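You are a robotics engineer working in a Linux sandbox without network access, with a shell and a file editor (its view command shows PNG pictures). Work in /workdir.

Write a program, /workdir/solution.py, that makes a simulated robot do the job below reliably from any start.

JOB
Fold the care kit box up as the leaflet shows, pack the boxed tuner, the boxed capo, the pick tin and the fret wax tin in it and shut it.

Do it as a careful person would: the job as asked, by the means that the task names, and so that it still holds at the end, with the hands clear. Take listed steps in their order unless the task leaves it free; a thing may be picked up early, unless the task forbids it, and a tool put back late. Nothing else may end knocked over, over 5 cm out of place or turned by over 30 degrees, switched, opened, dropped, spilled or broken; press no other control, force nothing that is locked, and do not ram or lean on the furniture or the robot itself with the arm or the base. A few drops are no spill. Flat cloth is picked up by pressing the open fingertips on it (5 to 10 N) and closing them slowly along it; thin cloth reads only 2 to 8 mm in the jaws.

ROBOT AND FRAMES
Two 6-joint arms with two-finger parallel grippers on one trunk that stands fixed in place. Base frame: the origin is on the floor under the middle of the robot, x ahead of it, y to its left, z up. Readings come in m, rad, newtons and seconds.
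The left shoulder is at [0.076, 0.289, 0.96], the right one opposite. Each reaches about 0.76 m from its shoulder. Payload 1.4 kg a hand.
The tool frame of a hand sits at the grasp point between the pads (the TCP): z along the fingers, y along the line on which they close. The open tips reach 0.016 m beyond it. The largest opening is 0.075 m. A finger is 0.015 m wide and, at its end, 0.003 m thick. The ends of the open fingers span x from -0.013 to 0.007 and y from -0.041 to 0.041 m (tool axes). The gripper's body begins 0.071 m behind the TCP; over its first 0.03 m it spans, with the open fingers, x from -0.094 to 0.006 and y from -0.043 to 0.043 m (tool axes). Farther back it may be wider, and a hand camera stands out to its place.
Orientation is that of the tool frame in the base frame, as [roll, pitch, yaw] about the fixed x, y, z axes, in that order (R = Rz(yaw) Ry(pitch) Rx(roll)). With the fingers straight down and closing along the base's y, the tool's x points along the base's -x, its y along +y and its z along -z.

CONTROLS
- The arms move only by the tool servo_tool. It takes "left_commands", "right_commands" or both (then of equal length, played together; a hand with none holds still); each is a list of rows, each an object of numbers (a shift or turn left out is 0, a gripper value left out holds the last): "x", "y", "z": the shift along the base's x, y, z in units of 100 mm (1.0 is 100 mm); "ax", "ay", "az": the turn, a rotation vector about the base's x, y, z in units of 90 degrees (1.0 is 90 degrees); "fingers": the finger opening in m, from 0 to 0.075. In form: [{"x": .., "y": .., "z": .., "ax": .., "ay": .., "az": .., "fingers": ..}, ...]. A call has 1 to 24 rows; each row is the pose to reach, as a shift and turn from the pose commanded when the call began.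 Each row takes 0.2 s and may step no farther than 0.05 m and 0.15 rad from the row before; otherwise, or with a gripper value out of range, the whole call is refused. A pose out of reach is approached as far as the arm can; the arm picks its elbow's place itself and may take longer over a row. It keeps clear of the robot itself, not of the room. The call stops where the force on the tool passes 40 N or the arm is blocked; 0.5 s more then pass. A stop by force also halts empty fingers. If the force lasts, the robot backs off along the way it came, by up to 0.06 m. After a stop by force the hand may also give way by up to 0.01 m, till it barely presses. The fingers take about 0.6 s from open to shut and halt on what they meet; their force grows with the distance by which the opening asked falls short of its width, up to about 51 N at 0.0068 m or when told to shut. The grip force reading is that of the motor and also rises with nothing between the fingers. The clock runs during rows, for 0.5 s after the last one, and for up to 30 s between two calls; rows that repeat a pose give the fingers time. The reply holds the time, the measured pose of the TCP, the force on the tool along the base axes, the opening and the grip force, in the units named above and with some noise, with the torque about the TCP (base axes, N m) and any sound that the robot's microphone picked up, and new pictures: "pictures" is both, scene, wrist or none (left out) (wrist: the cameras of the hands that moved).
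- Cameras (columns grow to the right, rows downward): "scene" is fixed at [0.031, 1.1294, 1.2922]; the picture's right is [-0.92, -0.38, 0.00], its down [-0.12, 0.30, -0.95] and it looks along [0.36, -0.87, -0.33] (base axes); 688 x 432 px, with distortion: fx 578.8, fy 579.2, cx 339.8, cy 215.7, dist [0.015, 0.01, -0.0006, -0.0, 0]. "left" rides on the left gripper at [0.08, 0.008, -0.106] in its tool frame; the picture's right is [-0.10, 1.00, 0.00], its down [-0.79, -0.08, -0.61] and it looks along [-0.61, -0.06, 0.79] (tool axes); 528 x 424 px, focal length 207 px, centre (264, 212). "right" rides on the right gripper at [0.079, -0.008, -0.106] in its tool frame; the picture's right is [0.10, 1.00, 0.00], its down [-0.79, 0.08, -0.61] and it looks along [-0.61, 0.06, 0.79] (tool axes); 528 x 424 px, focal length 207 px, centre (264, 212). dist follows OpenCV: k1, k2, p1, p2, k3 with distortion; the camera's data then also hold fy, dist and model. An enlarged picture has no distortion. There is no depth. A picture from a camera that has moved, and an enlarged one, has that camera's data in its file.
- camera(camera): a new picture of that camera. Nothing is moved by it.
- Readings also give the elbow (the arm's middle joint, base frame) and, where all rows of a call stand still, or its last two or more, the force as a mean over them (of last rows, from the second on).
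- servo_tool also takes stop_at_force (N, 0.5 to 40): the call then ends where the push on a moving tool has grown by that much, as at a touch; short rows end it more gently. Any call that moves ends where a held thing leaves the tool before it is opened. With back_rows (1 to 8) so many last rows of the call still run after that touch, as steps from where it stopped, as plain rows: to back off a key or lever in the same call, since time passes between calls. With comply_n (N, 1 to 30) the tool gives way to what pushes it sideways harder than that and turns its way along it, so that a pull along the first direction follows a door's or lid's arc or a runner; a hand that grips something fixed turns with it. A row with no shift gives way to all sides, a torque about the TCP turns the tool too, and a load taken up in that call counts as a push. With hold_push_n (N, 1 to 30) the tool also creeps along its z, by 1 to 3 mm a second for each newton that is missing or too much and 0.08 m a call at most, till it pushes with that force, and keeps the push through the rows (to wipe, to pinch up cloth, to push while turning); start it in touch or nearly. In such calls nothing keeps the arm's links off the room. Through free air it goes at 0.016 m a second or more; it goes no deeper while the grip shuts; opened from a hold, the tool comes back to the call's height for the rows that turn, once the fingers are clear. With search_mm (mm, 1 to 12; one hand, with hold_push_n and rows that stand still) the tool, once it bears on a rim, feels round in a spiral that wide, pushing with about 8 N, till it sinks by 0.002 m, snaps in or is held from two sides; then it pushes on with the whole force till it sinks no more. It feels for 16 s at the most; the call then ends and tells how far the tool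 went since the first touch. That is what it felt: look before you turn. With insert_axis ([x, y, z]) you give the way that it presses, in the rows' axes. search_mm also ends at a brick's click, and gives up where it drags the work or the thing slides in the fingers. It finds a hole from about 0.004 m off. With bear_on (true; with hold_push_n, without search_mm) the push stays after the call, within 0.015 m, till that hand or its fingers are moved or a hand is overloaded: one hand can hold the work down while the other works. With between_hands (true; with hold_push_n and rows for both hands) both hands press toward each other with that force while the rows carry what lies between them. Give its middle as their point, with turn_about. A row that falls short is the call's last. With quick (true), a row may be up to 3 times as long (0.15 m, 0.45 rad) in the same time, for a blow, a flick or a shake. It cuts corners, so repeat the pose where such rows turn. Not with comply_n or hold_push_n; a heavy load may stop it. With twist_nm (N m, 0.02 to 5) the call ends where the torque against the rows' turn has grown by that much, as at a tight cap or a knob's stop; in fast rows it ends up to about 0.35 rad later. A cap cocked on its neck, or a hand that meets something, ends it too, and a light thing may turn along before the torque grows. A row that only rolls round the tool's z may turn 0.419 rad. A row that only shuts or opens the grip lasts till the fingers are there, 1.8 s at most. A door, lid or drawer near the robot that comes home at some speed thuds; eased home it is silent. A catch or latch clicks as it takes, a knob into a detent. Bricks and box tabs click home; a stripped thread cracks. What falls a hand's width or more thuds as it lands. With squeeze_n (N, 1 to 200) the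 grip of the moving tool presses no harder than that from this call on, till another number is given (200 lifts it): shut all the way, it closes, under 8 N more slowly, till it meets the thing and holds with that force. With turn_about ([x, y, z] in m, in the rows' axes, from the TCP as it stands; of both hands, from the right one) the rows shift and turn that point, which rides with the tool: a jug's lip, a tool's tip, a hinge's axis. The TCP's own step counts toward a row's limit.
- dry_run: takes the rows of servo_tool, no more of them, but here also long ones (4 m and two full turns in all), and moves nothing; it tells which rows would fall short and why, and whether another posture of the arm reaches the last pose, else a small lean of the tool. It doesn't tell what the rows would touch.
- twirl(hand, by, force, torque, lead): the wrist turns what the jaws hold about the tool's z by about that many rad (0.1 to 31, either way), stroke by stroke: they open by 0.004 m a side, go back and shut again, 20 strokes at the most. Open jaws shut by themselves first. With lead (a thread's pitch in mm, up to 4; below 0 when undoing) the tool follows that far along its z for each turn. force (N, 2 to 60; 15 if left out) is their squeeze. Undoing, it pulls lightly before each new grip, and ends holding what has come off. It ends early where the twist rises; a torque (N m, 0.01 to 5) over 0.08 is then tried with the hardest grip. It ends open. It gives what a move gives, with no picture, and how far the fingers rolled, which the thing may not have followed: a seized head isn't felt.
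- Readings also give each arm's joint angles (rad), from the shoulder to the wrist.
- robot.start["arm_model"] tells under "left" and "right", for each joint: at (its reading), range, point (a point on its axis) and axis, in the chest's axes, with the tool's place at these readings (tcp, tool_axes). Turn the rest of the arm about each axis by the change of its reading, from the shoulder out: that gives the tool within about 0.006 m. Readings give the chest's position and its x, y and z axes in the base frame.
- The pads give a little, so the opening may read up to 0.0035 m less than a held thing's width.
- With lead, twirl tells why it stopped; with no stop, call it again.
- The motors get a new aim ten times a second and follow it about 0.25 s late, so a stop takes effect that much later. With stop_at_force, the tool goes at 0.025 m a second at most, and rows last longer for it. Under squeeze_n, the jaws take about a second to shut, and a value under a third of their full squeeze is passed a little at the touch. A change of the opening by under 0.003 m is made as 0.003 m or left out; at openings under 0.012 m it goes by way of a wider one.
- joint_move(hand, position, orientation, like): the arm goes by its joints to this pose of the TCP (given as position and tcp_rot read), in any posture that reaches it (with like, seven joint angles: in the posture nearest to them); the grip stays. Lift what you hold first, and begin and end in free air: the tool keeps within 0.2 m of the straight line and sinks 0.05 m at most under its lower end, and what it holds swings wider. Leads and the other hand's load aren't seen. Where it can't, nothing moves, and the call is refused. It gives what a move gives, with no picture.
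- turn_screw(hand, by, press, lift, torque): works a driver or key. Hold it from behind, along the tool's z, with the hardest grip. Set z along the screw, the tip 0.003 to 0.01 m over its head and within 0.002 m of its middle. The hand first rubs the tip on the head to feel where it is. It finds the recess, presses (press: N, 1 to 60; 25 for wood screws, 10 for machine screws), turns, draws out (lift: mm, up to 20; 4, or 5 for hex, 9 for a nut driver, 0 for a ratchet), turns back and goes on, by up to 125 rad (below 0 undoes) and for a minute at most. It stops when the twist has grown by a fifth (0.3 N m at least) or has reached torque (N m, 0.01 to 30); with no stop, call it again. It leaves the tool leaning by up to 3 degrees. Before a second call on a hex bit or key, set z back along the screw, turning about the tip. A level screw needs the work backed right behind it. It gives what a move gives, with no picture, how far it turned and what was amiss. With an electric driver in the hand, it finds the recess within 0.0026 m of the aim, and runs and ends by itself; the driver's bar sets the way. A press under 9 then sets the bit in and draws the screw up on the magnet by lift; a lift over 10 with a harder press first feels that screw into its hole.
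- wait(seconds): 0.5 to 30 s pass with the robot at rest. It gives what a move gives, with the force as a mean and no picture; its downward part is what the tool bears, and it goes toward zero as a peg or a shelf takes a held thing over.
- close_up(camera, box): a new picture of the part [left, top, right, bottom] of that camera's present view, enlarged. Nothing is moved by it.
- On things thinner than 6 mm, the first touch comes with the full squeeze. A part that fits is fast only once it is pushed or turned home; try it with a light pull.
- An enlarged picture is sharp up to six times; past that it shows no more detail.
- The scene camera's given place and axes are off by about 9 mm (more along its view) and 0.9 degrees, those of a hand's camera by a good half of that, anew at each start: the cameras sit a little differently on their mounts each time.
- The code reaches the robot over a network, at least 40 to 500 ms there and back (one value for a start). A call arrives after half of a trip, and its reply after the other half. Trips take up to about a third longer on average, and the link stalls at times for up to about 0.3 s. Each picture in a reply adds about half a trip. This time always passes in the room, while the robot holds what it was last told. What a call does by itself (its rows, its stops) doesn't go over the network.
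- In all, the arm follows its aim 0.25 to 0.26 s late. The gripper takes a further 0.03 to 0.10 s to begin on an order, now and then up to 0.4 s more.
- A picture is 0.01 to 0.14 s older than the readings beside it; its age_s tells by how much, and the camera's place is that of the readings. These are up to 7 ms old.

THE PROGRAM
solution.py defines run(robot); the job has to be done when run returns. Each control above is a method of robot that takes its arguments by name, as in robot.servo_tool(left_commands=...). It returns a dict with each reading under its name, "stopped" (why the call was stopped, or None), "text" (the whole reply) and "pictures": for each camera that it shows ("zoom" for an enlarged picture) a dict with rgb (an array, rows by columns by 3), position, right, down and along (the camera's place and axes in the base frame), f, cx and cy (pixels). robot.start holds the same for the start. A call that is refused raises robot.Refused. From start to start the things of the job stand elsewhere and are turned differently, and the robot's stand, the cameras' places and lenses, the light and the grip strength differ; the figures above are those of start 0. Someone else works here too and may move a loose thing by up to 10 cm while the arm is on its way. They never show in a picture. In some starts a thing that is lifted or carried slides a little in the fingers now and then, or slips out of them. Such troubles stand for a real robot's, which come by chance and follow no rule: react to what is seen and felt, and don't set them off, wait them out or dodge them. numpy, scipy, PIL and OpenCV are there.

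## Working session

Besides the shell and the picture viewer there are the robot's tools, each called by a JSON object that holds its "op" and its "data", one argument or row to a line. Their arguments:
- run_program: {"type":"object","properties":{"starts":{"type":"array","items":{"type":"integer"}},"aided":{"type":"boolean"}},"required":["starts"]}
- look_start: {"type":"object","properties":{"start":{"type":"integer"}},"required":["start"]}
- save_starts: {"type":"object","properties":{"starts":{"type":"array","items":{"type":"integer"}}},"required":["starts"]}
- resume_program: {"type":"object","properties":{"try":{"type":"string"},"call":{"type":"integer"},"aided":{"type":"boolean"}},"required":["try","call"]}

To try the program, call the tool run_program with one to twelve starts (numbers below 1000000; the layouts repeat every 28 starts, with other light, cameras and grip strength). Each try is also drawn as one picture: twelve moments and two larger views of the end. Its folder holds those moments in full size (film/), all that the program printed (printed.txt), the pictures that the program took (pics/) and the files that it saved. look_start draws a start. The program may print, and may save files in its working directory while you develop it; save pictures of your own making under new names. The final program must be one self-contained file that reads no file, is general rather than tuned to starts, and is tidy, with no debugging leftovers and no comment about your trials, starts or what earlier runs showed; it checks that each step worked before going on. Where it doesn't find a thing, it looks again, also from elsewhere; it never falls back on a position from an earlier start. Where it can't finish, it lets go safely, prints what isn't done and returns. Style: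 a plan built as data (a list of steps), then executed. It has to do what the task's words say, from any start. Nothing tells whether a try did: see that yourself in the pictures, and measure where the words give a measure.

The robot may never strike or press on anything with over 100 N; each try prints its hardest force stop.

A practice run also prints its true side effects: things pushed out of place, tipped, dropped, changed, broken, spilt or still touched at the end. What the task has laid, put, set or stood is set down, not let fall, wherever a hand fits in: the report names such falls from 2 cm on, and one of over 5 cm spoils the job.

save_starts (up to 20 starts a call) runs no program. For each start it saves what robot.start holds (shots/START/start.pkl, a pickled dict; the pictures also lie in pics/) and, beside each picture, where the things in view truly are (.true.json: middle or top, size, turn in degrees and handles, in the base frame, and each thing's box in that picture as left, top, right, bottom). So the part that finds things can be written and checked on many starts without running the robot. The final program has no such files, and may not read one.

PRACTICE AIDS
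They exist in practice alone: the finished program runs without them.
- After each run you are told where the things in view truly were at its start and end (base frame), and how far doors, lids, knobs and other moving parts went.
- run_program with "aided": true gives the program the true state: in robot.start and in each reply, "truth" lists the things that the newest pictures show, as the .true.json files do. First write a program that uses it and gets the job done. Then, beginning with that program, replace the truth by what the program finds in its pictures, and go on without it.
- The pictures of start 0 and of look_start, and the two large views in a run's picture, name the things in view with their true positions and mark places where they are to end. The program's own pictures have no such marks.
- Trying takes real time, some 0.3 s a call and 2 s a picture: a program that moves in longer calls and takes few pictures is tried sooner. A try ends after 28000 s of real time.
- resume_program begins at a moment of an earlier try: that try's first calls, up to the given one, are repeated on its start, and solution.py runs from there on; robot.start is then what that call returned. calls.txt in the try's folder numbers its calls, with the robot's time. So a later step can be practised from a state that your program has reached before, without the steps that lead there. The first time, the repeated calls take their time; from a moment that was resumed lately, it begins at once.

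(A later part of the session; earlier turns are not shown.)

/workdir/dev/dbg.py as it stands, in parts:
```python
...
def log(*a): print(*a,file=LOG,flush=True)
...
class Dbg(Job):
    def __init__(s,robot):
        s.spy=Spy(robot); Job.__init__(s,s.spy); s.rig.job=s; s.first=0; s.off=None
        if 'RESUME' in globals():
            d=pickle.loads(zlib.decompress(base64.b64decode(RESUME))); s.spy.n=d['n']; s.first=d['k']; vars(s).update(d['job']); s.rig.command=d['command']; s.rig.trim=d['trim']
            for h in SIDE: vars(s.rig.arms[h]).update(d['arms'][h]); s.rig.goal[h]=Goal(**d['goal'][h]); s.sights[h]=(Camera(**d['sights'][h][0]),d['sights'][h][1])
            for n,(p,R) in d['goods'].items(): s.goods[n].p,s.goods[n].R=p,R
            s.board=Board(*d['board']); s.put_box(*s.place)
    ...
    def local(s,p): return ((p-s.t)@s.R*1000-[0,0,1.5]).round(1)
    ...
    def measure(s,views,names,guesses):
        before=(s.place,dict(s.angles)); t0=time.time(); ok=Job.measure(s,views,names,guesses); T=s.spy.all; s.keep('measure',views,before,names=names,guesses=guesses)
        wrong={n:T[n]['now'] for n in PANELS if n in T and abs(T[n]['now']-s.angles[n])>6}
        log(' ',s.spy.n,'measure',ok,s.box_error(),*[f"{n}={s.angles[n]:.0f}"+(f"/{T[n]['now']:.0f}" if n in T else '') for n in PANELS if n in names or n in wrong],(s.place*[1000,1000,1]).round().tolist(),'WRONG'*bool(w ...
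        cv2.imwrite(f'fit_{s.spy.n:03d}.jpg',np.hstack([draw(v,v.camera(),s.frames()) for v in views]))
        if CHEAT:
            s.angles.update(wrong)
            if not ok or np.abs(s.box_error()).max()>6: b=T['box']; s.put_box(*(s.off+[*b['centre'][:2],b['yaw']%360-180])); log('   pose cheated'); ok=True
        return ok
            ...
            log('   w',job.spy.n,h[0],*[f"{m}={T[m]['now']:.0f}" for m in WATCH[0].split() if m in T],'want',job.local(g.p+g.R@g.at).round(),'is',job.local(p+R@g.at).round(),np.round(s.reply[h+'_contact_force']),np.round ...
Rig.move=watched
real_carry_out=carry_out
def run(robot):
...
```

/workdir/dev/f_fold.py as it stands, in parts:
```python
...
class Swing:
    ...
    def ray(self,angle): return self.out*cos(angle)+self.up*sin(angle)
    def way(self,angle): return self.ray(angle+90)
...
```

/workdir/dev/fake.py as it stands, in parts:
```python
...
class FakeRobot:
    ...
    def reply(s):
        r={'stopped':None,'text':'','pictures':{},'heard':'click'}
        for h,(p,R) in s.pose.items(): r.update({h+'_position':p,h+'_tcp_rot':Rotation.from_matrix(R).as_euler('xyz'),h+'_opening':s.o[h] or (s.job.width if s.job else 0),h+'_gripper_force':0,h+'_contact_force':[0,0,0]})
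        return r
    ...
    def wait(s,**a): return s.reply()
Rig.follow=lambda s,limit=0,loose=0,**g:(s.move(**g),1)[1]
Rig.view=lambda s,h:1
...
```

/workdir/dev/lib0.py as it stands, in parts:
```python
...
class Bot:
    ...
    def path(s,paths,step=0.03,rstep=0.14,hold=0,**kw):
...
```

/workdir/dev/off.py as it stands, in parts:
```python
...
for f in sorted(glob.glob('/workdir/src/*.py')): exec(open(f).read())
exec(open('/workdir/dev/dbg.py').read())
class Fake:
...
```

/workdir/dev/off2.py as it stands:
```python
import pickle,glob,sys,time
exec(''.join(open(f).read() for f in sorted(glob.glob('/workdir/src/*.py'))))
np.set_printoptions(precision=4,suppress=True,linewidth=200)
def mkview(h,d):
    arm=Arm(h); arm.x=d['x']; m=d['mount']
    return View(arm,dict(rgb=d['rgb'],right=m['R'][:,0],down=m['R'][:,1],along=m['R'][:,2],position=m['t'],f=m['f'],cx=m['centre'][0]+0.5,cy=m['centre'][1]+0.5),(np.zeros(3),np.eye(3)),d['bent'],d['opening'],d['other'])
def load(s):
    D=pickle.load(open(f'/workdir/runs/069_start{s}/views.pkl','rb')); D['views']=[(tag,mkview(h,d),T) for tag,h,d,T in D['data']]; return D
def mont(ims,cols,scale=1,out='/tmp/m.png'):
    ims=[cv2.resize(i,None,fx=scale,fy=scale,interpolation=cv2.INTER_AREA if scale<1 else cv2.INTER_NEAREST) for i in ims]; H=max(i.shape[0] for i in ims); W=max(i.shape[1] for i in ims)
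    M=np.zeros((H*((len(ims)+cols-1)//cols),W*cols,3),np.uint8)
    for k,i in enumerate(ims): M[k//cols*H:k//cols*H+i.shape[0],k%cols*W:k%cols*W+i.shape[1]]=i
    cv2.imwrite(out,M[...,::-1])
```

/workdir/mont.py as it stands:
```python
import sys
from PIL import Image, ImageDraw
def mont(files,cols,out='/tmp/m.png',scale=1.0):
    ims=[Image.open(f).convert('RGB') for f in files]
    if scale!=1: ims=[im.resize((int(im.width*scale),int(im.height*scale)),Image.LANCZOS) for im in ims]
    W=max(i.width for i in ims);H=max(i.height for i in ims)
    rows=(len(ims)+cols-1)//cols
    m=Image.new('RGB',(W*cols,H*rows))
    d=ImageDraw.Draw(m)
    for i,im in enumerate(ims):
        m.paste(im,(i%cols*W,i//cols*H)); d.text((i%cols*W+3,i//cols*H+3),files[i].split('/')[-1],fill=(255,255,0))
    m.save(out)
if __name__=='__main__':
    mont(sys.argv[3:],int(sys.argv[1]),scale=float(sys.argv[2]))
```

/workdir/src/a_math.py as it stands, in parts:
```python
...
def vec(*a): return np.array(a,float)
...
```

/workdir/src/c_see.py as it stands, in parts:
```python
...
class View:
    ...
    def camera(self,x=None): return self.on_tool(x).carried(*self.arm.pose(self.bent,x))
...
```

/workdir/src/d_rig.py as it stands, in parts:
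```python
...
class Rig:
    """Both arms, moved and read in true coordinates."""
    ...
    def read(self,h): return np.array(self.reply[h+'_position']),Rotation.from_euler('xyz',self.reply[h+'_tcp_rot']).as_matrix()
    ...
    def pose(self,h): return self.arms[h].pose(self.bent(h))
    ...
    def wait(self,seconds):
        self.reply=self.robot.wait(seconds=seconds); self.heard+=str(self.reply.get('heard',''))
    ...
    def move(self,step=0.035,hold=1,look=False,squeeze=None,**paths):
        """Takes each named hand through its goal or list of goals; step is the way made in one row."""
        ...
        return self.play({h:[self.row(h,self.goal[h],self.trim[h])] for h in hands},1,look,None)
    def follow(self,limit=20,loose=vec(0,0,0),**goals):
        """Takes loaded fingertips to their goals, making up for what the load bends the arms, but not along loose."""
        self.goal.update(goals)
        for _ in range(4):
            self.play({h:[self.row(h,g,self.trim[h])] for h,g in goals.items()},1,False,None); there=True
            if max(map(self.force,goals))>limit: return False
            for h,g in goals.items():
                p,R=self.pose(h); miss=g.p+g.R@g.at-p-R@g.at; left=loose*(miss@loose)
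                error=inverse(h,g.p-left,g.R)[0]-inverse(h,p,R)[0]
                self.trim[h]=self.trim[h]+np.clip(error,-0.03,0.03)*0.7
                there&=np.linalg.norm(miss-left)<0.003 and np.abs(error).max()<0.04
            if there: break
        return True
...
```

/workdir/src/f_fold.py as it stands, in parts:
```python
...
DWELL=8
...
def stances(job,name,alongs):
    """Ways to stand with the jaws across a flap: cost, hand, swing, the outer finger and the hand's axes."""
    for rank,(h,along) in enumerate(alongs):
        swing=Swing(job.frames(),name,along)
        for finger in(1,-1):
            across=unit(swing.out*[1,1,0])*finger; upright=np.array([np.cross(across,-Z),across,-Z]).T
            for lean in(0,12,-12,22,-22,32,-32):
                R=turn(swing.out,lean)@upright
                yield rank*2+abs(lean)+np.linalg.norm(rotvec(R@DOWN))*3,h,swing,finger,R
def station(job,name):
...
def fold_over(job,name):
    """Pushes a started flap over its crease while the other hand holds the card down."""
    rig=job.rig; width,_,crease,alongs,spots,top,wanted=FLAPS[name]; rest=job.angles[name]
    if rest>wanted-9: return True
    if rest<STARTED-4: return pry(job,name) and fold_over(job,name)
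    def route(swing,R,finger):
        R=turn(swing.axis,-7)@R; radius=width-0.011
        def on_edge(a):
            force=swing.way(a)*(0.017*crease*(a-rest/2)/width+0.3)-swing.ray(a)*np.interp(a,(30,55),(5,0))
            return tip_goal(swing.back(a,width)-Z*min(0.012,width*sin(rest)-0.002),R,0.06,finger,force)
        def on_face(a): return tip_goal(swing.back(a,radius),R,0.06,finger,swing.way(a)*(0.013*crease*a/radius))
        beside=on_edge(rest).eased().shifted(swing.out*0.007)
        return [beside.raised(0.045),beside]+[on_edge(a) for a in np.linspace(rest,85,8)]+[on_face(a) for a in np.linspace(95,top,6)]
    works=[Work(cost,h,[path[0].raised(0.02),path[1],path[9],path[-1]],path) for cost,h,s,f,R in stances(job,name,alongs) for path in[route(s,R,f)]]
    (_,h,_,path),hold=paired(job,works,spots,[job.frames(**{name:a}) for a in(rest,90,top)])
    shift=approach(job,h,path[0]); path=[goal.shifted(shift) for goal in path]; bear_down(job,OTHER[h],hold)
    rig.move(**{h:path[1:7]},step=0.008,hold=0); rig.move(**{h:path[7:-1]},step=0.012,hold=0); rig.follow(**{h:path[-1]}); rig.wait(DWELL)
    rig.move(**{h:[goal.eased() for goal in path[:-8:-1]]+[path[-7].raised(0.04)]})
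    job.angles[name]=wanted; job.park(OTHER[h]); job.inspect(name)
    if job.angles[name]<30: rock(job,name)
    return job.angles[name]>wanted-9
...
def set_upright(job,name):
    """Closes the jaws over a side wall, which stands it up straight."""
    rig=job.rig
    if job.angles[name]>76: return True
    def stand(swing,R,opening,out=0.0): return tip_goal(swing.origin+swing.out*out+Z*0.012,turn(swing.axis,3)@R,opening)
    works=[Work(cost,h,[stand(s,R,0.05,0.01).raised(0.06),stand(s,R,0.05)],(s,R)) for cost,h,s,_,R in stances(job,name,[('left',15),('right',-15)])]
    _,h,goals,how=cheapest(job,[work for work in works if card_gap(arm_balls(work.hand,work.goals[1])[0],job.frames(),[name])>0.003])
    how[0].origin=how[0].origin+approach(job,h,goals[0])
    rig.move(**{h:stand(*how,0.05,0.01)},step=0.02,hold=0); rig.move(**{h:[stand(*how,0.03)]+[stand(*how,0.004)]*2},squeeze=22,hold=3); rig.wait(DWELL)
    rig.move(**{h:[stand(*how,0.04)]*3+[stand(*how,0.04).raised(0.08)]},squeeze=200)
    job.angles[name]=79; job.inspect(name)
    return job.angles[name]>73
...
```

```bash
cd /workdir/runs/076* && python3 ../../mont.py 3 0.8 x_430.jpg x_432.jpg x_434.jpg x_436.jpg x_438.jpg x_440.jpg
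```

```text
(no output)
```

View /tmp/m.png

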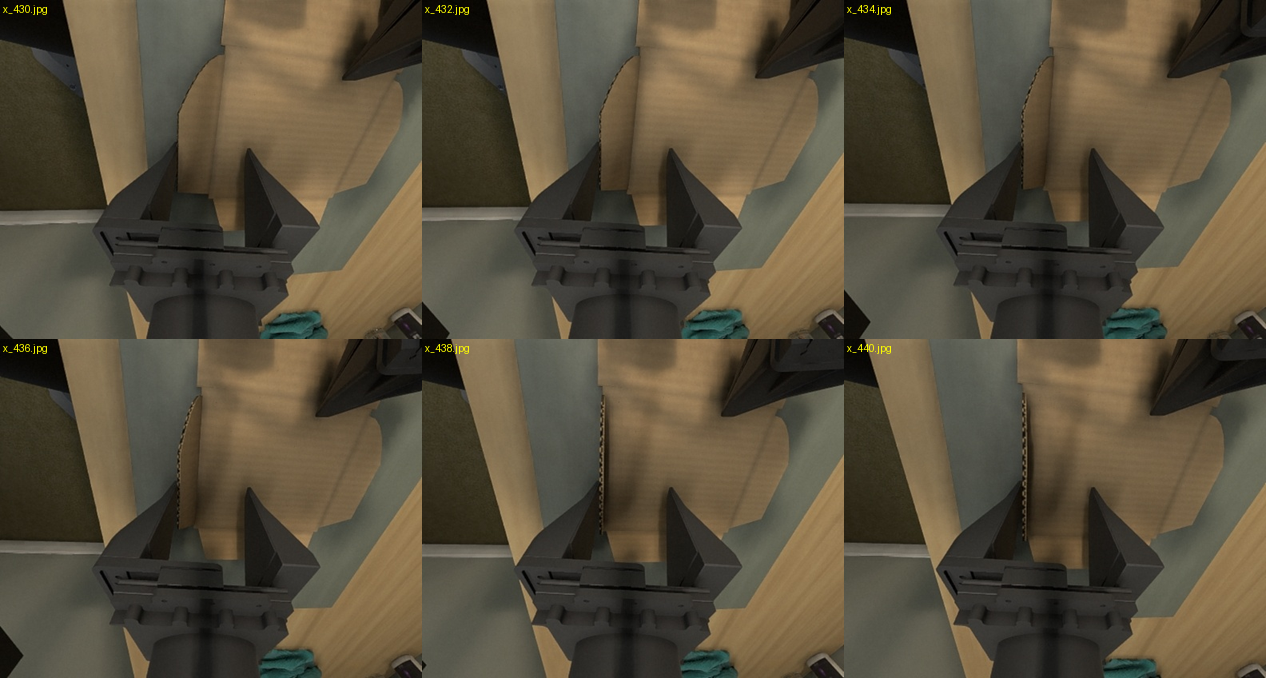

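```bash
cd /workdir && python3 - <<'E'
p='src/f_fold.py'; s=open(p).read()
s=s.replace("""    rig.move(**{h:path[1:7]},step=0.008,hold=0); rig.move(**{h:path[7:-1]},step=0.012,hold=0); rig.follow(**{h:path[-1]}); rig.wait(DWELL)
""","""    rig.move(**{h:path[1:7]},step=0.008,hold=0)
    if all(rig.follow(**{h:goal}) for goal in path[7:]): rig.wait(DWELL)
""")
s=s.replace("np.interp(a,(30,55),(5,0))","np.interp(a,(35,60),(7,0))")
open(p,'w').write(s)
p='dev/dbg.py'; s=open(p).read()
s=s.replace("Rig.move=watched\n","""Rig.move=watched; real_follow=Rig.follow; FWATCH=None
def followed(s,limit=20,loose=vec(0,0,0),**goals):
    ok=real_follow(s,limit,loose,**goals); job=s.job
    for h,g in goals.items():
        if FWATCH: r=job.spy.camera(camera=h); cv2.imwrite(f'x_{job.spy.n:03d}.jpg',np.asarray(r['pictures'][h]['rgb'])[...,::-1])
        T=job.spy.all; p,R=s.pose(h)
        log('   f' if FWATCH or not ok else '    #f',job.spy.n,h[0],ok,*[f"{m}={T[m]['now']:.0f}" for m in (FWATCH or '').split() if m in T],'want',job.local(g.p+g.R@g.at).round(),'is',job.local(p+R@g.at).round(),np.round(s.reply[h+'_contact_force']),*([np.round(np.array(T['box']['centre'][:2])*1000),T['box']['yaw']] if FWATCH else []))
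    return ok
Rig.follow=followed
""")
open(p,'w').write(s)
E
./mk "CHEAT=True;STOP=22;FWATCH='NW LF';PLAN[20:22]=[Step('x',fold_over,('NW',),1),Step('x',fold_over,('LF',),1)]" 074 20
```

```text
resume 074_start0 call 419
```

{"op": "resume_program", "data": {
  "try": "074_start0",
  "call": 419,
  "aided": true
}}

```text
start 0: the program ran to its end; ended at 1119 s after 59 calls; force stops 0; side effects: none; picture: runs/077_start0/film.png
truly, at the start (base frame, m): care kit box middle [0.486, 0.025, 0.754], turned 180.0 degrees; boxed tuner middle [0.57, 0.332, 0.764], turned 77.0 degrees; care kit box inside top [0.486, 0.024, 0.756], turned 180.0 degrees; boxed capo middle [0.363, 0.245, 0.762], turned -86.0 degrees; pick tin middle [0.498, -0.367, 0.761], turned -17.0 degrees; fret wax tin middle [0.383, -0.44, 0.749], turned 115.0 degrees; care kit box right front ear middle [0.376, 0.128, 0.754], turned to -0.0 degrees (shut 90.0, open 0.0); care kit box right side middle [0.375, 0.026, 0.754], turned to 0.0 degrees (shut 90.0, open 0.0); care kit box front wall middle [0.486, 0.126, 0.754], turned to -0.0 degrees (shut 90.0, open 0.0); care kit box right lid wing middle [0.385, -0.174, 0.754], turned to 0.0 degrees (shut 90.0, open 0.0); care kit box right back ear middle [0.375, -0.075, 0.754], turned to 0.0 degrees (shut 90.0, open 0.0); care kit box wall top middle [0.486, 0.154, 0.754], turned to -0.0 degrees (shut 90.0, open 0.0); care kit box inner wall middle [0.486, 0.18, 0.754], turned to 0.0 degrees (shut 90.0, open 0.0); packing board middle [0.486, -0.021, 0.746], turned -90.0 degrees; care kit box lid middle [0.486, -0.171, 0.754], turned to 0.0 degrees (shut 90.0, open 0.0); care kit box back wall middle [0.486, -0.075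, 0.754], turned to -0.0 degrees (shut 90.0, open 0.0)
truly, at the end (base frame, m): care kit box middle [0.461, 0.03, 0.755], turned -178.0 degrees; boxed tuner middle [0.57, 0.333, 0.764], turned 77.0 degrees; care kit box inside top [0.461, 0.028, 0.756], turned -178.0 degrees; boxed capo middle [0.358, 0.317, 0.762], turned -1.0 degrees; pick tin middle [0.498, -0.367, 0.761], turned -17.0 degrees; fret wax tin middle [0.383, -0.44, 0.749], turned 115.0 degrees; care kit box lid flap middle [0.469, -0.256, 0.761], turned to 20.8 degrees (shut 90.0, open 0.0); red plug middle [0.325, 0.613, 0.747], turned 13.0 degrees; red plug middle [0.365, 0.613, 0.747], turned 171.0 degrees; yellow plug middle [0.395, 0.613, 0.747], turned 119.0 degrees; yellow plug middle [0.435, 0.613, 0.747], turned 168.0 degrees; care kit box right lid wing middle [0.38, -0.172, 0.772], turned to 74.3 degrees (shut 90.0, open 0.0); blue plug middle [0.465, 0.613, 0.747], turned 31.0 degrees; blue plug middle [0.505, 0.613, 0.747], turned 170.0 degrees; care kit box lid middle [0.467, -0.166, 0.754], turned to 0.0 degrees (shut 90.0, open 0.0); green plug middle [0.535, 0.613, 0.747], turned 130.0 degrees
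truly, parts that move: care kit box right front ear turns from 90 (shut) to 0 (open) degrees: -0 at the start, -0 to -0 on the way, -0 at the end; care kit box right side turns from 90 (shut) to 0 (open) degrees: 0 at the start, 0 to 89.6 on the way, 89.5 at the end; care kit box front wall turns from 90 (shut) to 0 (open) degrees: -0 at the start, -0 to -0 on the way, -0 at the end; care kit box right lid wing turns from 90 (shut) to 0 (open) degrees: 0 at the start, 0 to 132.9 on the way, 74.3 at the end; care kit box right back ear turns from 90 (shut) to 0 (open) degrees: 0 at the start, 0 to 84.5 on the way, 84.4 at the end; care kit box wall top turns from 90 (shut) to 0 (open) degrees: -0 at the start, -0 to -0 on the way, -0 at the end; care kit box inner wall turns from 90 (shut) to 0 (open) degrees: 0 at the start, 0 to 0 on the way, 0 at the end; care kit box lid turns from 90 (shut) to 0 (open) degrees: 0 at the start, 0 to 0.6 on the way, 0 at the end
FAILED 20 x
steps 20 calls 473 52s []
```

```bash
cd /workdir && ./lg 077
```

```text
== 077_start0
20 x call 419 0s
   f 430 r True NW=47 LF=21 want [-100. -215.   24.] is [-106. -217.   23.] [-4. -2.  2.] [461.  28.] -179.0
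   f 435 r True NW=80 LF=21 want [ -94. -215.   26.] is [ -84. -213.   27.] [-2. -1.  1.] [462.  28.] -179.0
   f 440 r True NW=80 LF=21 want [ -87. -215.   27.] is [ -81. -214.   28.] [-6.  1. -0.] [462.  27.] -179.0
   f 442 r True NW=81 LF=21 want [ -81. -215.   28.] is [ -80. -214.   27.] [-7.  1.  2.] [462.  27.] -179.0
   f 447 r True NW=84 LF=21 want [ -75. -215.   27.] is [ -79. -215.   26.] [-5.  0.  2.] [462.  27.] -179.0
   f 450 r True NW=100 LF=21 want [ -70. -215.   24.] is [ -71. -215.   24.] [-9.  1.  3.] [462.  26.] -178.0
   f 455 r True NW=124 LF=21 want [ -64. -215.   21.] is [ -59. -216.   21.] [-3.  0.  0.] [463.  26.] -178.0
   f 459 r True NW=129 LF=21 want [ -60. -215.   17.] is [ -58. -215.   16.] [-2. -1.  3.] [463.  26.] -178.0
   f 464 r True NW=103 LF=21 want [ -57. -215.   12.] is [ -71. -217.   11.] [-3. -1.  4.] [463.  26.] -178.0
  473 measure True [0, -1, 0] NW=76/74 [461.0, 30.0, 2.0] 
```

```bash
cd /workdir && python3 - <<'E'
p='src/f_fold.py'; s=open(p).read()
s=s.replace("""    rig.move(**{h:path[1:7]},step=0.008,hold=0)
    if all(rig.follow(**{h:goal}) for goal in path[7:]): rig.wait(DWELL)
""","""    rig.move(**{h:path[1:12]},step=0.008,hold=0); rig.follow(**{h:path[11]}); rig.move(**{h:path[12:]},step=0.008); rig.wait(DWELL)
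""")
s=s.replace("force=swing.way(a)*(0.017*crease*(a-rest/2)/width+0.3)-","force=swing.way(a)*(0.022*crease*(a-rest/2)/width+0.3)-")
s=s.replace("swing.way(a)*(0.013*crease*a/radius))","swing.way(a)*(0.013*crease*a/radius+1.5)+swing.ray(a)*np.interp(a,(95,130),(0,4)))")
open(p,'w').write(s)
E
./mk "CHEAT=True;STOP=22;FWATCH='NW LF';PLAN[20:22]=[Step('x',fold_over,('NW',),2),Step('x',fold_over,('LF',),1)]" 074 20
```

```text
resume 074_start0 call 419
```

{"op": "resume_program", "data": {
  "try": "074_start0",
  "call": 419,
  "aided": true
}}

```text
start 0: the program ran to its end; ended at 1149 s after 47 calls; force stops 0; side effects: none; picture: runs/078_start0/film.png
truly, at the start (base frame, m): care kit box middle [0.486, 0.025, 0.754], turned 180.0 degrees; boxed tuner middle [0.57, 0.332, 0.764], turned 77.0 degrees; care kit box inside top [0.486, 0.024, 0.756], turned 180.0 degrees; boxed capo middle [0.363, 0.245, 0.762], turned -86.0 degrees; pick tin middle [0.498, -0.367, 0.761], turned -17.0 degrees; fret wax tin middle [0.383, -0.44, 0.749], turned 115.0 degrees; care kit box right front ear middle [0.376, 0.128, 0.754], turned to -0.0 degrees (shut 90.0, open 0.0); care kit box right side middle [0.375, 0.026, 0.754], turned to 0.0 degrees (shut 90.0, open 0.0); care kit box front wall middle [0.486, 0.126, 0.754], turned to -0.0 degrees (shut 90.0, open 0.0); care kit box right lid wing middle [0.385, -0.174, 0.754], turned to 0.0 degrees (shut 90.0, open 0.0); care kit box right back ear middle [0.375, -0.075, 0.754], turned to 0.0 degrees (shut 90.0, open 0.0); care kit box wall top middle [0.486, 0.154, 0.754], turned to -0.0 degrees (shut 90.0, open 0.0); care kit box inner wall middle [0.486, 0.18, 0.754], turned to 0.0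 degrees (shut 90.0, open 0.0); packing board middle [0.486, -0.021, 0.746], turned -90.0 degrees; care kit box lid middle [0.486, -0.171, 0.754], turned to 0.0 degrees (shut 90.0, open 0.0); care kit box back wall middle [0.486, -0.075, 0.754], turned to -0.0 degrees (shut 90.0, open 0.0)
truly, at the end (base frame, m): care kit box middle [0.462, 0.032, 0.754], turned -180.0 degrees; boxed tuner middle [0.57, 0.333, 0.764], turned 77.0 degrees; care kit box inside top [0.462, 0.03, 0.756], turned -180.0 degrees; boxed capo middle [0.358, 0.317, 0.762], turned -1.0 degrees; pick tin middle [0.498, -0.367, 0.761], turned -17.0 degrees; fret wax tin middle [0.383, -0.44, 0.749], turned 115.0 degrees; care kit box lid flap middle [0.464, -0.245, 0.772], turned to 62.4 degrees (shut 90.0, open 0.0); red plug middle [0.325, 0.613, 0.747], turned 13.0 degrees; red plug middle [0.365, 0.613, 0.747], turned 171.0 degrees; yellow plug middle [0.395, 0.613, 0.747], turned 119.0 degrees; yellow plug middle [0.435, 0.613, 0.747], turned 168.0 degrees; blue plug middle [0.465, 0.613, 0.747], turned 31.0 degrees; care kit box right lid wing middle [0.383, -0.168, 0.773], turned to 93.5 degrees (shut 90.0, open 0.0); blue plug middle [0.505, 0.613, 0.747], turned 170.0 degrees; care kit box lid middle [0.464, -0.164, 0.754], turned to 0.0 degrees (shut 90.0, open 0.0); green plug middle [0.535, 0.613, 0.747], turned 130.0 degrees
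truly, parts that move: care kit box right front ear turns from 90 (shut) to 0 (open) degrees: -0 at the start, -0 to -0 on the way, -0 at the end; care kit box right side turns from 90 (shut) to 0 (open) degrees: 0 at the start, 0 to 89.6 on the way, 89.5 at the end; care kit box front wall turns from 90 (shut) to 0 (open) degrees: -0 at the start, -0 to -0 on the way, -0 at the end; care kit box right lid wing turns from 90 (shut) to 0 (open) degrees: 0 at the start, 0 to 157.3 on the way, 93.5 at the end; care kit box right back ear turns from 90 (shut) to 0 (open) degrees: 0 at the start, 0 to 84.5 on the way, 84.4 at the end; care kit box wall top turns from 90 (shut) to 0 (open) degrees: -0 at the start, -0 to -0 on the way, -0 at the end; care kit box inner wall turns from 90 (shut) to 0 (open) degrees: 0 at the start, 0 to 0 on the way, 0 at the end; care kit box lid turns from 90 (shut) to 0 (open) degrees: 0 at the start, 0 to 0.2 on the way, 0 at the end
steps 22 calls 462 64s []
```

```bash
cd /workdir && ./lg 078;  grep '#' runs/078*/log.txt | sed -n 5,16p | cut -c1-120
```

```text
== 078_start0
20 x call 419 0s
   f 430 r True NW=107 LF=21 want [ -75. -215.   27.] is [ -70. -215.   27.] [-1. -0.  3.] [462.  29.] -179.0
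  440 measure True [0, -1, 0] NW=95/94 [461.0, 29.0, 1.0] 
21 x call 440 31s
   f 453 r True NW=94 LF=108 want [  17. -266.   28.] is [  16. -257.   28.] [ 3. -1.  1.] [463.  29.] -179.0
  462 measure True [1, -5, 0] LF=65/62 [463.0, 28.0, 1.0] 
    # 424 servo l2 [481, -103, 772] F[-3, 5, 26] o0  
    # 425 servo r19 [419, -182, 807] F[-8, -1, 1] o60  
    # 426 servo r2 [420, -183, 807] F[-9, 0, 2] o60  
    # 427 servo r2 [421, -181, 806] F[-4, -1, 4] o60  
    # 428 servo r2 [422, -181, 806] F[-3, 0, 3] o60  
    # 429 servo r2 [420, -180, 805] F[-1, 0, 3] o60  
    # 431 servo r7 [440, -182, 789] F[-8, 0, 4] o60  
    # 432 wait  
    # 433 servo r10 [402, -178, 843] F[1, 0, -3] o60  
    # 434 servo l24 [343, 427, 948] F[4, 2, 1] o75  
    # 435 servo l1 [342, 427, 948] F[4, 2, 1] o75  
    # 436 servo r20 [376, -139, 876] F[-5, -2, 0] o75  
```

```bash
cd /workdir && sed -i "s/s.first=d\['k'\]/s.first=globals().get('FIRST',d['k'])/" dev/dbg.py && ./mk "CHEAT=True;FIRST=20" 078 22
```

```text
resume 078_start0 call 462
```

{"op": "resume_program", "data": {
  "try": "078_start0",
  "call": 462,
  "aided": true
}}

```text
start 0: the program ran to its end; ended at 1186 s after 20 calls; force stops 0; side effects: none; picture: runs/079_start0/film.png
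truly, at the start (base frame, m): care kit box middle [0.486, 0.025, 0.754], turned 180.0 degrees; boxed tuner middle [0.57, 0.332, 0.764], turned 77.0 degrees; care kit box inside top [0.486, 0.024, 0.756], turned 180.0 degrees; boxed capo middle [0.363, 0.245, 0.762], turned -86.0 degrees; pick tin middle [0.498, -0.367, 0.761], turned -17.0 degrees; fret wax tin middle [0.383, -0.44, 0.749], turned 115.0 degrees; care kit box right front ear middle [0.376, 0.128, 0.754], turned to -0.0 degrees (shut 90.0, open 0.0); care kit box right side middle [0.375, 0.026, 0.754], turned to 0.0 degrees (shut 90.0, open 0.0); care kit box front wall middle [0.486, 0.126, 0.754], turned to -0.0 degrees (shut 90.0, open 0.0); care kit box right lid wing middle [0.385, -0.174, 0.754], turned to 0.0 degrees (shut 90.0, open 0.0); care kit box right back ear middle [0.375, -0.075, 0.754], turned to 0.0 degrees (shut 90.0, open 0.0); care kit box wall top middle [0.486, 0.154, 0.754], turned to -0.0 degrees (shut 90.0, open 0.0); care kit box inner wall middle [0.486, 0.18, 0.754], turned to 0.0 degrees (shut 90.0, open 0.0); packing board middle [0.486, -0.021, 0.746], turned -90.0 degrees; care kit box lid middle [0.486, -0.171, 0.754], turned to 0.0 degrees (shut 90.0, open 0.0); care kit box back wall middle [0.486, -0.075, 0.754], turned to -0.0 degrees (shut 90.0, open 0.0)
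truly, at the end (base frame, m): care kit box middle [0.403, 0.034, 0.754], turned 179.0 degrees; boxed tuner middle [0.57, 0.333, 0.764], turned 77.0 degrees; care kit box inside top [0.403, 0.032, 0.756], turned 179.0 degrees; boxed capo middle [0.358, 0.317, 0.762], turned -1.0 degrees; pick tin middle [0.498, -0.367, 0.761], turned -17.0 degrees; fret wax tin middle [0.383, -0.44, 0.749], turned 115.0 degrees; care kit box lid flap middle [0.398, -0.243, 0.772], turned to 62.1 degrees (shut 90.0, open 0.0); care kit box right lid wing middle [0.318, -0.164, 0.773], turned to 93.5 degrees (shut 90.0, open 0.0); care kit box lid middle [0.399, -0.162, 0.754], turned to 0.0 degrees (shut 90.0, open 0.0); blue plug middle [0.505, 0.613, 0.747], turned 170.0 degrees; green plug middle [0.535, 0.613, 0.747], turned 130.0 degrees; care kit box wall top middle [0.404, 0.107, 0.803], turned to 79.4 degrees (shut 90.0, open 0.0); care kit box left lid wing middle [0.499, -0.167, 0.755], turned to 0.4 degrees (shut 90.0, open 0.0); care kit box front wall middle [0.404, 0.111, 0.779], turned to 89.5 degrees (shut 90.0, open 0.0); care kit box inner wall middle [0.404, 0.104, 0.78], turned to 99.6 degrees (shut 90.0, open 0.0); green plug middle [0.575, 0.613, 0.747], turned 166.0 degrees
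truly, parts that move: care kit box right front ear turns from 90 (shut) to 0 (open) degrees: -0 at the start, -0 to 89.6 on the way, 89.6 at the end; care kit box right side turns from 90 (shut) to 0 (open) degrees: 0 at the start, 0 to 89.6 on the way, 89.4 at the end; care kit box front wall turns from 90 (shut) to 0 (open) degrees: -0 at the start, -0 to 89.5 on the way, 89.5 at the end; care kit box right lid wing turns from 90 (shut) to 0 (open) degrees: 0 at the start, 0 to 157.3 on the way, 93.5 at the end; care kit box right back ear turns from 90 (shut) to 0 (open) degrees: 0 at the start, 0 to 84.5 on the way, 84.4 at the end; care kit box wall top turns from 90 (shut) to 0 (open) degrees: -0 at the start, -0 to 79.5 on the way, 79.4 at the end; care kit box inner wall turns from 90 (shut) to 0 (open) degrees: 0 at the start, 0 to 99.6 on the way, 99.6 at the end; care kit box lid turns from 90 (shut) to 0 (open) degrees: 0 at the start, 0 to 0.2 on the way, 0 at the end
Traceback (most recent call last):
  File "solution.py", line 1307, in run
    try: ok=real_carry_out(job,step._replace(action=action))
            ~~~~~~~~~~~~~~^^^^^^^^^^^^^^^^^^^^^^^^^^^^^^^^^^
  File "solution.py", line 1202, in carry_out
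    if step.action(job,*step.arguments): return True
       ~~~~~~~~~~~^^^^^^^^^^^^^^^^^^^^^
  File "solution.py", line 1305, in action
    try: return step.action(*a)
                ~~~~~~~~~~~^^^^
  File "solution.py", line 832, in pry
    if job.angles[name]<STARTED: rock(job,name)
                                 ~~~~^^^^^^^^^^
  File "solution.py", line 818, in rock
    works=[Work(cost-top*1.5,h,[stand(*how,-2.5,wide).raised(0.06),stand(*how,-2.5,wide),stand(*how,top,span-0.01)],(how,top))
                                ~~~~~^^^^^^^^^^^^^^^^
  File "solution.py", line 814, in stand
    return tip_goal(swing.origin-swing.out*inner+Z*HALF,turn(swing.axis,tilt)@R,opening,-finger,-Z*push)
                                                        ~~~~~~~~~~~~~~~~~~~~~^~
ValueError: matmul: Input operand 1 does not have enough dimensions (has 0, gufunc core with signature (n?,k),(k,m?)->(n?,m?) requires 1)
FAILED 21 start the far wing
steps 21 calls 478 23s []
```

```bash
cd /workdir && ./lg 079
```

```text
== 079_start0
20 slide the box home call 462 0s
  478 measure True [0, 1, 0] T=71/79 [403.0, 35.0, -1.0] WRONG
21 start the far wing call 478 23s
  TROUBLE 478 ValueError('matmul: Input operand 1 does not have enough dimensions (has 0, gufunc core with signature (n?,k),(k,m?)->(n?,m?) requires 1
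```

```bash
cd /workdir && python3 - <<'E'
p='src/f_fold.py'; s=open(p).read()
s=s.replace("*3,h,swing,finger,R","*3,h,swing,R,finger").replace("cost, hand, swing, the outer finger and the hand's axes","cost, hand, swing, the hand's axes and the outer finger")
s=s.replace("for cost,h,s,f,R in stances(job,name,alongs) for path in[route(s,R,f)]]","for cost,h,*how in stances(job,name,alongs) for path in[route(*how)]]")
s=s.replace("for cost,h,s,_,R in stances","for cost,h,s,R,_ in stances")
open(p,'w').write(s)
E
export OMP_NUM_THREADS=1 OPENBLAS_NUM_THREADS=1; python3 dev/fake.py 4; ./mk "CHEAT=True" 079 21
```

```text
4 home [0.402 0.03  1.   ] 33s rows 4285 [' capo:lc12', ' capo:lc34S', 'k tin:rc13', 'tuner:lc26S', 'tuner:lc5', 'x tin:rc20']resume 079_start0 call 478
```

{"op": "resume_program", "data": {
  "try": "079_start0",
  "call": 478,
  "aided": true
}}

```text
start 0: the program ran to its end; ended at 1741 s after 220 calls; force stops 0; side effects: none; picture: runs/080_start0/film.png
truly, at the start (base frame, m): care kit box middle [0.486, 0.025, 0.754], turned 180.0 degrees; boxed tuner middle [0.57, 0.332, 0.764], turned 77.0 degrees; care kit box inside top [0.486, 0.024, 0.756], turned 180.0 degrees; boxed capo middle [0.363, 0.245, 0.762], turned -86.0 degrees; pick tin middle [0.498, -0.367, 0.761], turned -17.0 degrees; fret wax tin middle [0.383, -0.44, 0.749], turned 115.0 degrees; care kit box right front ear middle [0.376, 0.128, 0.754], turned to -0.0 degrees (shut 90.0, open 0.0); care kit box right side middle [0.375, 0.026, 0.754], turned to 0.0 degrees (shut 90.0, open 0.0); care kit box front wall middle [0.486, 0.126, 0.754], turned to -0.0 degrees (shut 90.0, open 0.0); care kit box right lid wing middle [0.385, -0.174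, 0.754], turned to 0.0 degrees (shut 90.0, open 0.0); care kit box right back ear middle [0.375, -0.075, 0.754], turned to 0.0 degrees (shut 90.0, open 0.0); care kit box wall top middle [0.486, 0.154, 0.754], turned to -0.0 degrees (shut 90.0, open 0.0); care kit box inner wall middle [0.486, 0.18, 0.754], turned to 0.0 degrees (shut 90.0, open 0.0); packing board middle [0.486, -0.021, 0.746], turned -90.0 degrees; care kit box lid middle [0.486, -0.171, 0.754], turned to 0.0 degrees (shut 90.0, open 0.0); care kit box back wall middle [0.486, -0.075, 0.754], turned to -0.0 degrees (shut 90.0, open 0.0)
truly, at the end (base frame, m): red plug middle [0.365, 0.613, 0.747], turned 171.0 degrees; yellow plug middle [0.395, 0.613, 0.747], turned 119.0 degrees; yellow plug middle [0.435, 0.613, 0.747], turned 168.0 degrees; blue plug middle [0.465, 0.613, 0.747], turned 31.0 degrees; blue plug middle [0.505, 0.613, 0.747], turned 170.0 degrees; green plug middle [0.535, 0.613, 0.747], turned 130.0 degrees; red lead middle [0.344, 0.718, 0.743]; care kit box wall top middle [0.412, 0.104, 0.803], turned to 78.7 degrees (shut 90.0, open 0.0); care kit box front wall middle [0.412, 0.107, 0.779], turned to 89.5 degrees (shut 90.0, open 0.0); green plug middle [0.575, 0.613, 0.747], turned 166.0 degrees; yellow lead middle [0.415, 0.718, 0.743]; care kit box inner wall middle [0.412, 0.1, 0.78], turned to 100.3 degrees (shut 90.0, open 0.0); blue lead middle [0.484, 0.717, 0.743]; white plug middle [0.605, 0.621, 0.745], turned 121.0 degrees; care kit box back wall middle [0.406, -0.047, 0.779], turned to 87.6 degrees (shut 90.0, open 0.0); care kit box right back ear middle [0.346, -0.041, 0.779], turned to 89.6 degrees (shut 90.0, open 0.0)
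truly, parts that move: care kit box right front ear turns from 90 (shut) to 0 (open) degrees: -0 at the start, -0 to 89.6 on the way, 89.6 at the end; care kit box right side turns from 90 (shut) to 0 (open) degrees: 0 at the start, 0 to 89.5 on the way, 89.5 at the end; care kit box front wall turns from 90 (shut) to 0 (open) degrees: -0 at the start, -0 to 89.5 on the way, 89.5 at the end; care kit box right lid wing turns from 90 (shut) to 0 (open) degrees: 0 at the start, 0 to 94.2 on the way, 93.4 at the end; care kit box right back ear turns from 90 (shut) to 0 (open) degrees: 0 at the start, 0 to 90.7 on the way, 89.6 at the end; care kit box wall top turns from 90 (shut) to 0 (open) degrees: -0 at the start, -0 to 79.5 on the way, 78.7 at the end; care kit box inner wall turns from 90 (shut) to 0 (open) degrees: 0 at the start, 0 to 100.3 on the way, 100.3 at the end; care kit box lid turns from 90 (shut) to 0 (open) degrees: 0 at the start, -0.8 to 94.2 on the way, 94.2 at the end
steps 33 calls 695 356s ['fold the far wing up x3']
```

```bash
cd /workdir && ./lg 080
```

```text
== 080_start0
21 start the far wing call 478 0s
  493 measure True [1, -5, 1] FW=24/26 [402.0, 31.0, -1.0] 
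22 fold the far wing up call 493 21s
  513 measure True [0, -3, -1] T=71/79 FW=71/74 [406.0, 28.0, -2.0] WRONG
  533 measure True [0, -4, 0] T=71/79 FW=74/77 [408.0, 25.0, -2.0] WRONG
  553 measure True [-1, -4, 0] T=71/79 FW=99/103 [409.0, 22.0, -3.0] WRONG
23 start the lid flap call 553 125s
24 fold the lid flap up call 553 125s
25 start the back wall call 553 125s
  569 measure True [0, -3, 0] T=70/79 B=19/19 [410.0, 21.0, -3.0] WRONG
26 raise the back wall call 569 164s
  587 measure True [1, -2, 0] B=43/43 [411.0, 22.0, -3.0] 
27 pack the boxed tuner call 587 201s
  590 spot boxed tuner True [571. 329. 764.] box [144.2 314.6   7.9] tilt 0 [ 1. -3. -0.] 0
  601 spot boxed tuner True [379.  50. 764.] box [-33.4  26.1   7.9] tilt 0 [ 5. -4. -3.] 0
28 pack the boxed capo call 601 222s
  603 spot boxed capo True [359. 315. 762.] box [-66.5 289.2   6.2] tilt 0 [ 1. -2.  0.] 0
  613 spot boxed capo True [453.  52. 762.] box [40.  31.5  6.1] tilt 0 [ 4. -2. -3.] 0
29 pack the pick tin call 613 237s
  616 spot pick tin True [ 499. -371.  761.] box [ 107.6 -388.4    5.5] tilt 0 [ 1. -3.  0.] 0
  627 spot pick tin True [376.  -8. 762.] box [-34.1 -32.1   5.6] tilt 0 [ 3.  2. -2.] 0
30 pack the fret wax tin call 627 254s
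  630 spot fret wax tin True [ 385. -445.  749.] box [  -2.6 -467.7   -7.1] tilt 0 [ 2. -5. -0.] 0
  644 spot fret wax tin True [449. -20. 762.] box [ 39.4 -40.2   6. ] tilt 0 [ 7. -7. -3.] 0
31 check the packing call 644 281s
  648 spot boxed tuner True [371.  50. 764.] box [-41.8  25.5   8. ] tilt 0 [ 3. -3. -3.] 0
  648 spot boxed capo True [450.  53. 762.] box [37.7 32.2  6.1] tilt 0 [ 1. -1. -3.] 0
  651 spot pick tin True [375. -12. 762.] box [-34.7 -35.9   5.6] tilt 0 [ 2. -2. -2.] 0
  651 spot fret wax tin True [446. -15. 762.] box [ 37.  -35.8   6. ] tilt 0 [ 4. -2. -3.] 0
32 shut the lid call 651 291s
  661 measure True [-1, -1, 0] L=69/66 [409.0, 29.0, -2.0] 
  695 measure True [0, -1, -1] B=85/88 L=92/94 LF=105/86 [409.0, 30.0, -2.0] WRONG
```

View /workdir/runs/080_start0/film.png

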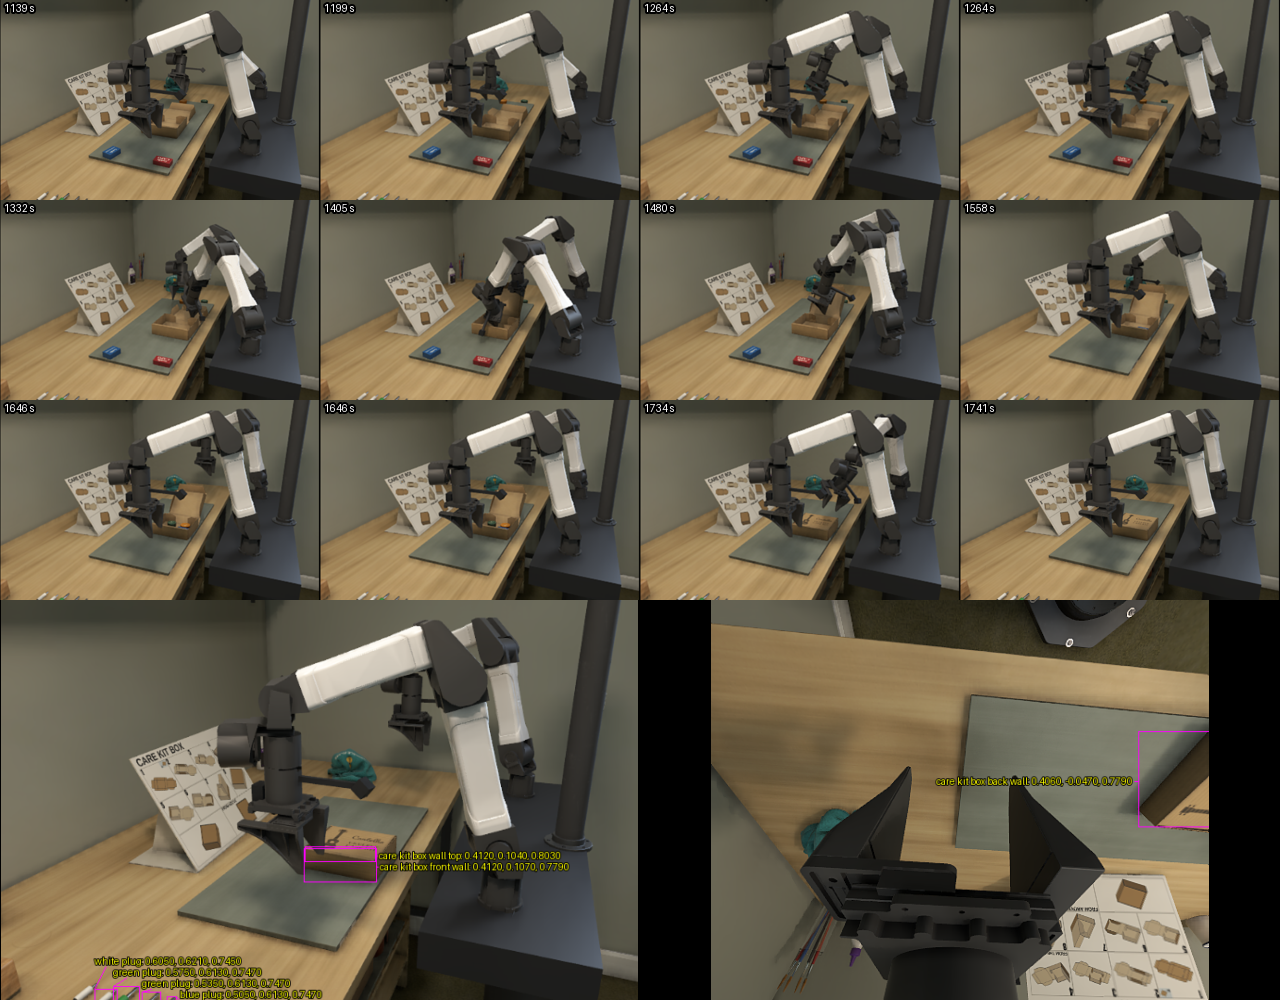

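```bash
cd /workdir; awk '/^22 /,/ 553 measure/' runs/080*/log.txt | grep -v "l24\|l1 \|measure" | cut -c1-110 | grep -A9 "r19\|r1[0-9] .*o60" | grep -v "o75" | head -50
```

```text
    # 507 servo r10 [458, -185, 842] F[1, 0, -2] o60  
    # 514 servo r22 [475, -190, 849] F[-6, 1, 0] o60  
    # 515 servo r2 [475, -190, 849] F[-6, 0, 0] o60  
  515 confirm [1.6, -0.9, -0.1] [2, -4, -1]
    # 518 servo l6 [362, -112, 777] F[-1, 3, 22] o0  
    # 519 servo l2 [361, -112, 775] F[-5, 7, 27] o0  
    # 520 servo r18 [433, -188, 802] F[6, 0, -1] o60  
    # 521 servo r2 [432, -188, 802] F[6, -2, -1] o60  
    # 522 servo r2 [435, -188, 804] F[1, 0, -1] o60  
    # 523 servo r2 [440, -190, 806] F[3, 0, 0] o60  
    # 524 servo r2 [443, -189, 806] F[4, -1, -2] o60  
    #f 524 r True want [  75. -215.   27.] is [  70. -215.   26.] [ 4. -1. -2.]
    # 525 servo r7 [407, -195, 781] F[-2, 0, 1] o60  
    # 526 wait  
    # 527 servo r10 [460, -190, 842] F[2, 0, -1] o60  
    # 534 servo r20 [472, -194, 848] F[-6, 0, 0] o60  
    # 535 servo r2 [472, -194, 848] F[-6, 1, 0] o60  
  535 confirm [1.3, 0.2, -0.1] [1, -4, 0]
    # 538 servo l6 [363, -114, 777] F[-4, 6, 23] o0  
--
    # 540 servo r18 [432, -190, 802] F[6, 0, -2] o60  
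    # 541 servo r2 [432, -190, 802] F[6, -1, -2] o60  
    # 542 servo r2 [434, -191, 804] F[3, -1, -2] o60  
    # 543 servo r2 [437, -192, 805] F[2, 0, -1] o60  
    # 544 servo r2 [443, -191, 805] F[1, 1, 0] o60  
    #f 544 r True want [  75. -215.   27.] is [  71. -215.   26.] [1. 1. 0.]
    # 545 servo r7 [414, -192, 784] F[5, -2, 7] o60  
    # 546 wait  
    # 547 servo r10 [460, -190, 844] F[1, -1, -2] o60  
```

```bash
cd /workdir && python3 - <<'E'
p='src/f_fold.py'; s=open(p).read()
s=s.replace("""    rig.move(**{h:path[1:12]},step=0.008,hold=0); rig.follow(**{h:path[11]}); rig.move(**{h:path[12:]},step=0.008); rig.wait(DWELL)
""","""    rig.move(**{h:path[1:10]},step=0.008,hold=0)
    if all(rig.follow(within=0.005,**{h:goal}) for goal in path[10:]): rig.wait(DWELL)
""")
s=s.replace("swing.way(a)*(0.013*crease*a/radius+1.5)+swing.ray(a)*np.interp(a,(95,130),(0,4)))","swing.way(a)*(0.013*crease*a/radius)+swing.ray(a)*np.interp(a,(100,150),(0,3.5)))")
s=s.replace("force=swing.way(a)*(0.022*crease","force=swing.way(a)*(0.019*crease")
s=s.replace("radius=width-0.011\n","radius=width-0.012\n")
open(p,'w').write(s)
p='src/d_rig.py'; s=open(p).read()
s=s.replace("def follow(self,limit=20,loose=vec(0,0,0),**goals):","def follow(self,limit=20,within=0.003,loose=vec(0,0,0),**goals):")
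s=s.replace("there&=np.linalg.norm(miss-left)<0.003 and","there&=np.linalg.norm(miss-left)<within and")
open(p,'w').write(s)
p='dev/dbg.py'; s=open(p).read()
s=s.replace("def followed(s,limit=20,loose=vec(0,0,0),**goals):\n    ok=real_follow(s,limit,loose,**goals)","def followed(s,limit=20,within=0.003,loose=vec(0,0,0),**goals):\n    ok=real_follow(s,limit,within,loose,**goals)")
s=s.replace("abs(T[n]['now']-s.angles[n])>6}","abs(T[n]['now']-s.angles[n])>(6 if n not in('T','I') else 12)}")
open(p,'w').write(s)
p='dev/fake.py'; s=open(p).read()
s=s.replace("limit=0,loose=0,","limit=0,within=0,loose=0,")
open(p,'w').write(s)
E
./mk "CHEAT=True"
```

```text
(no output)
```

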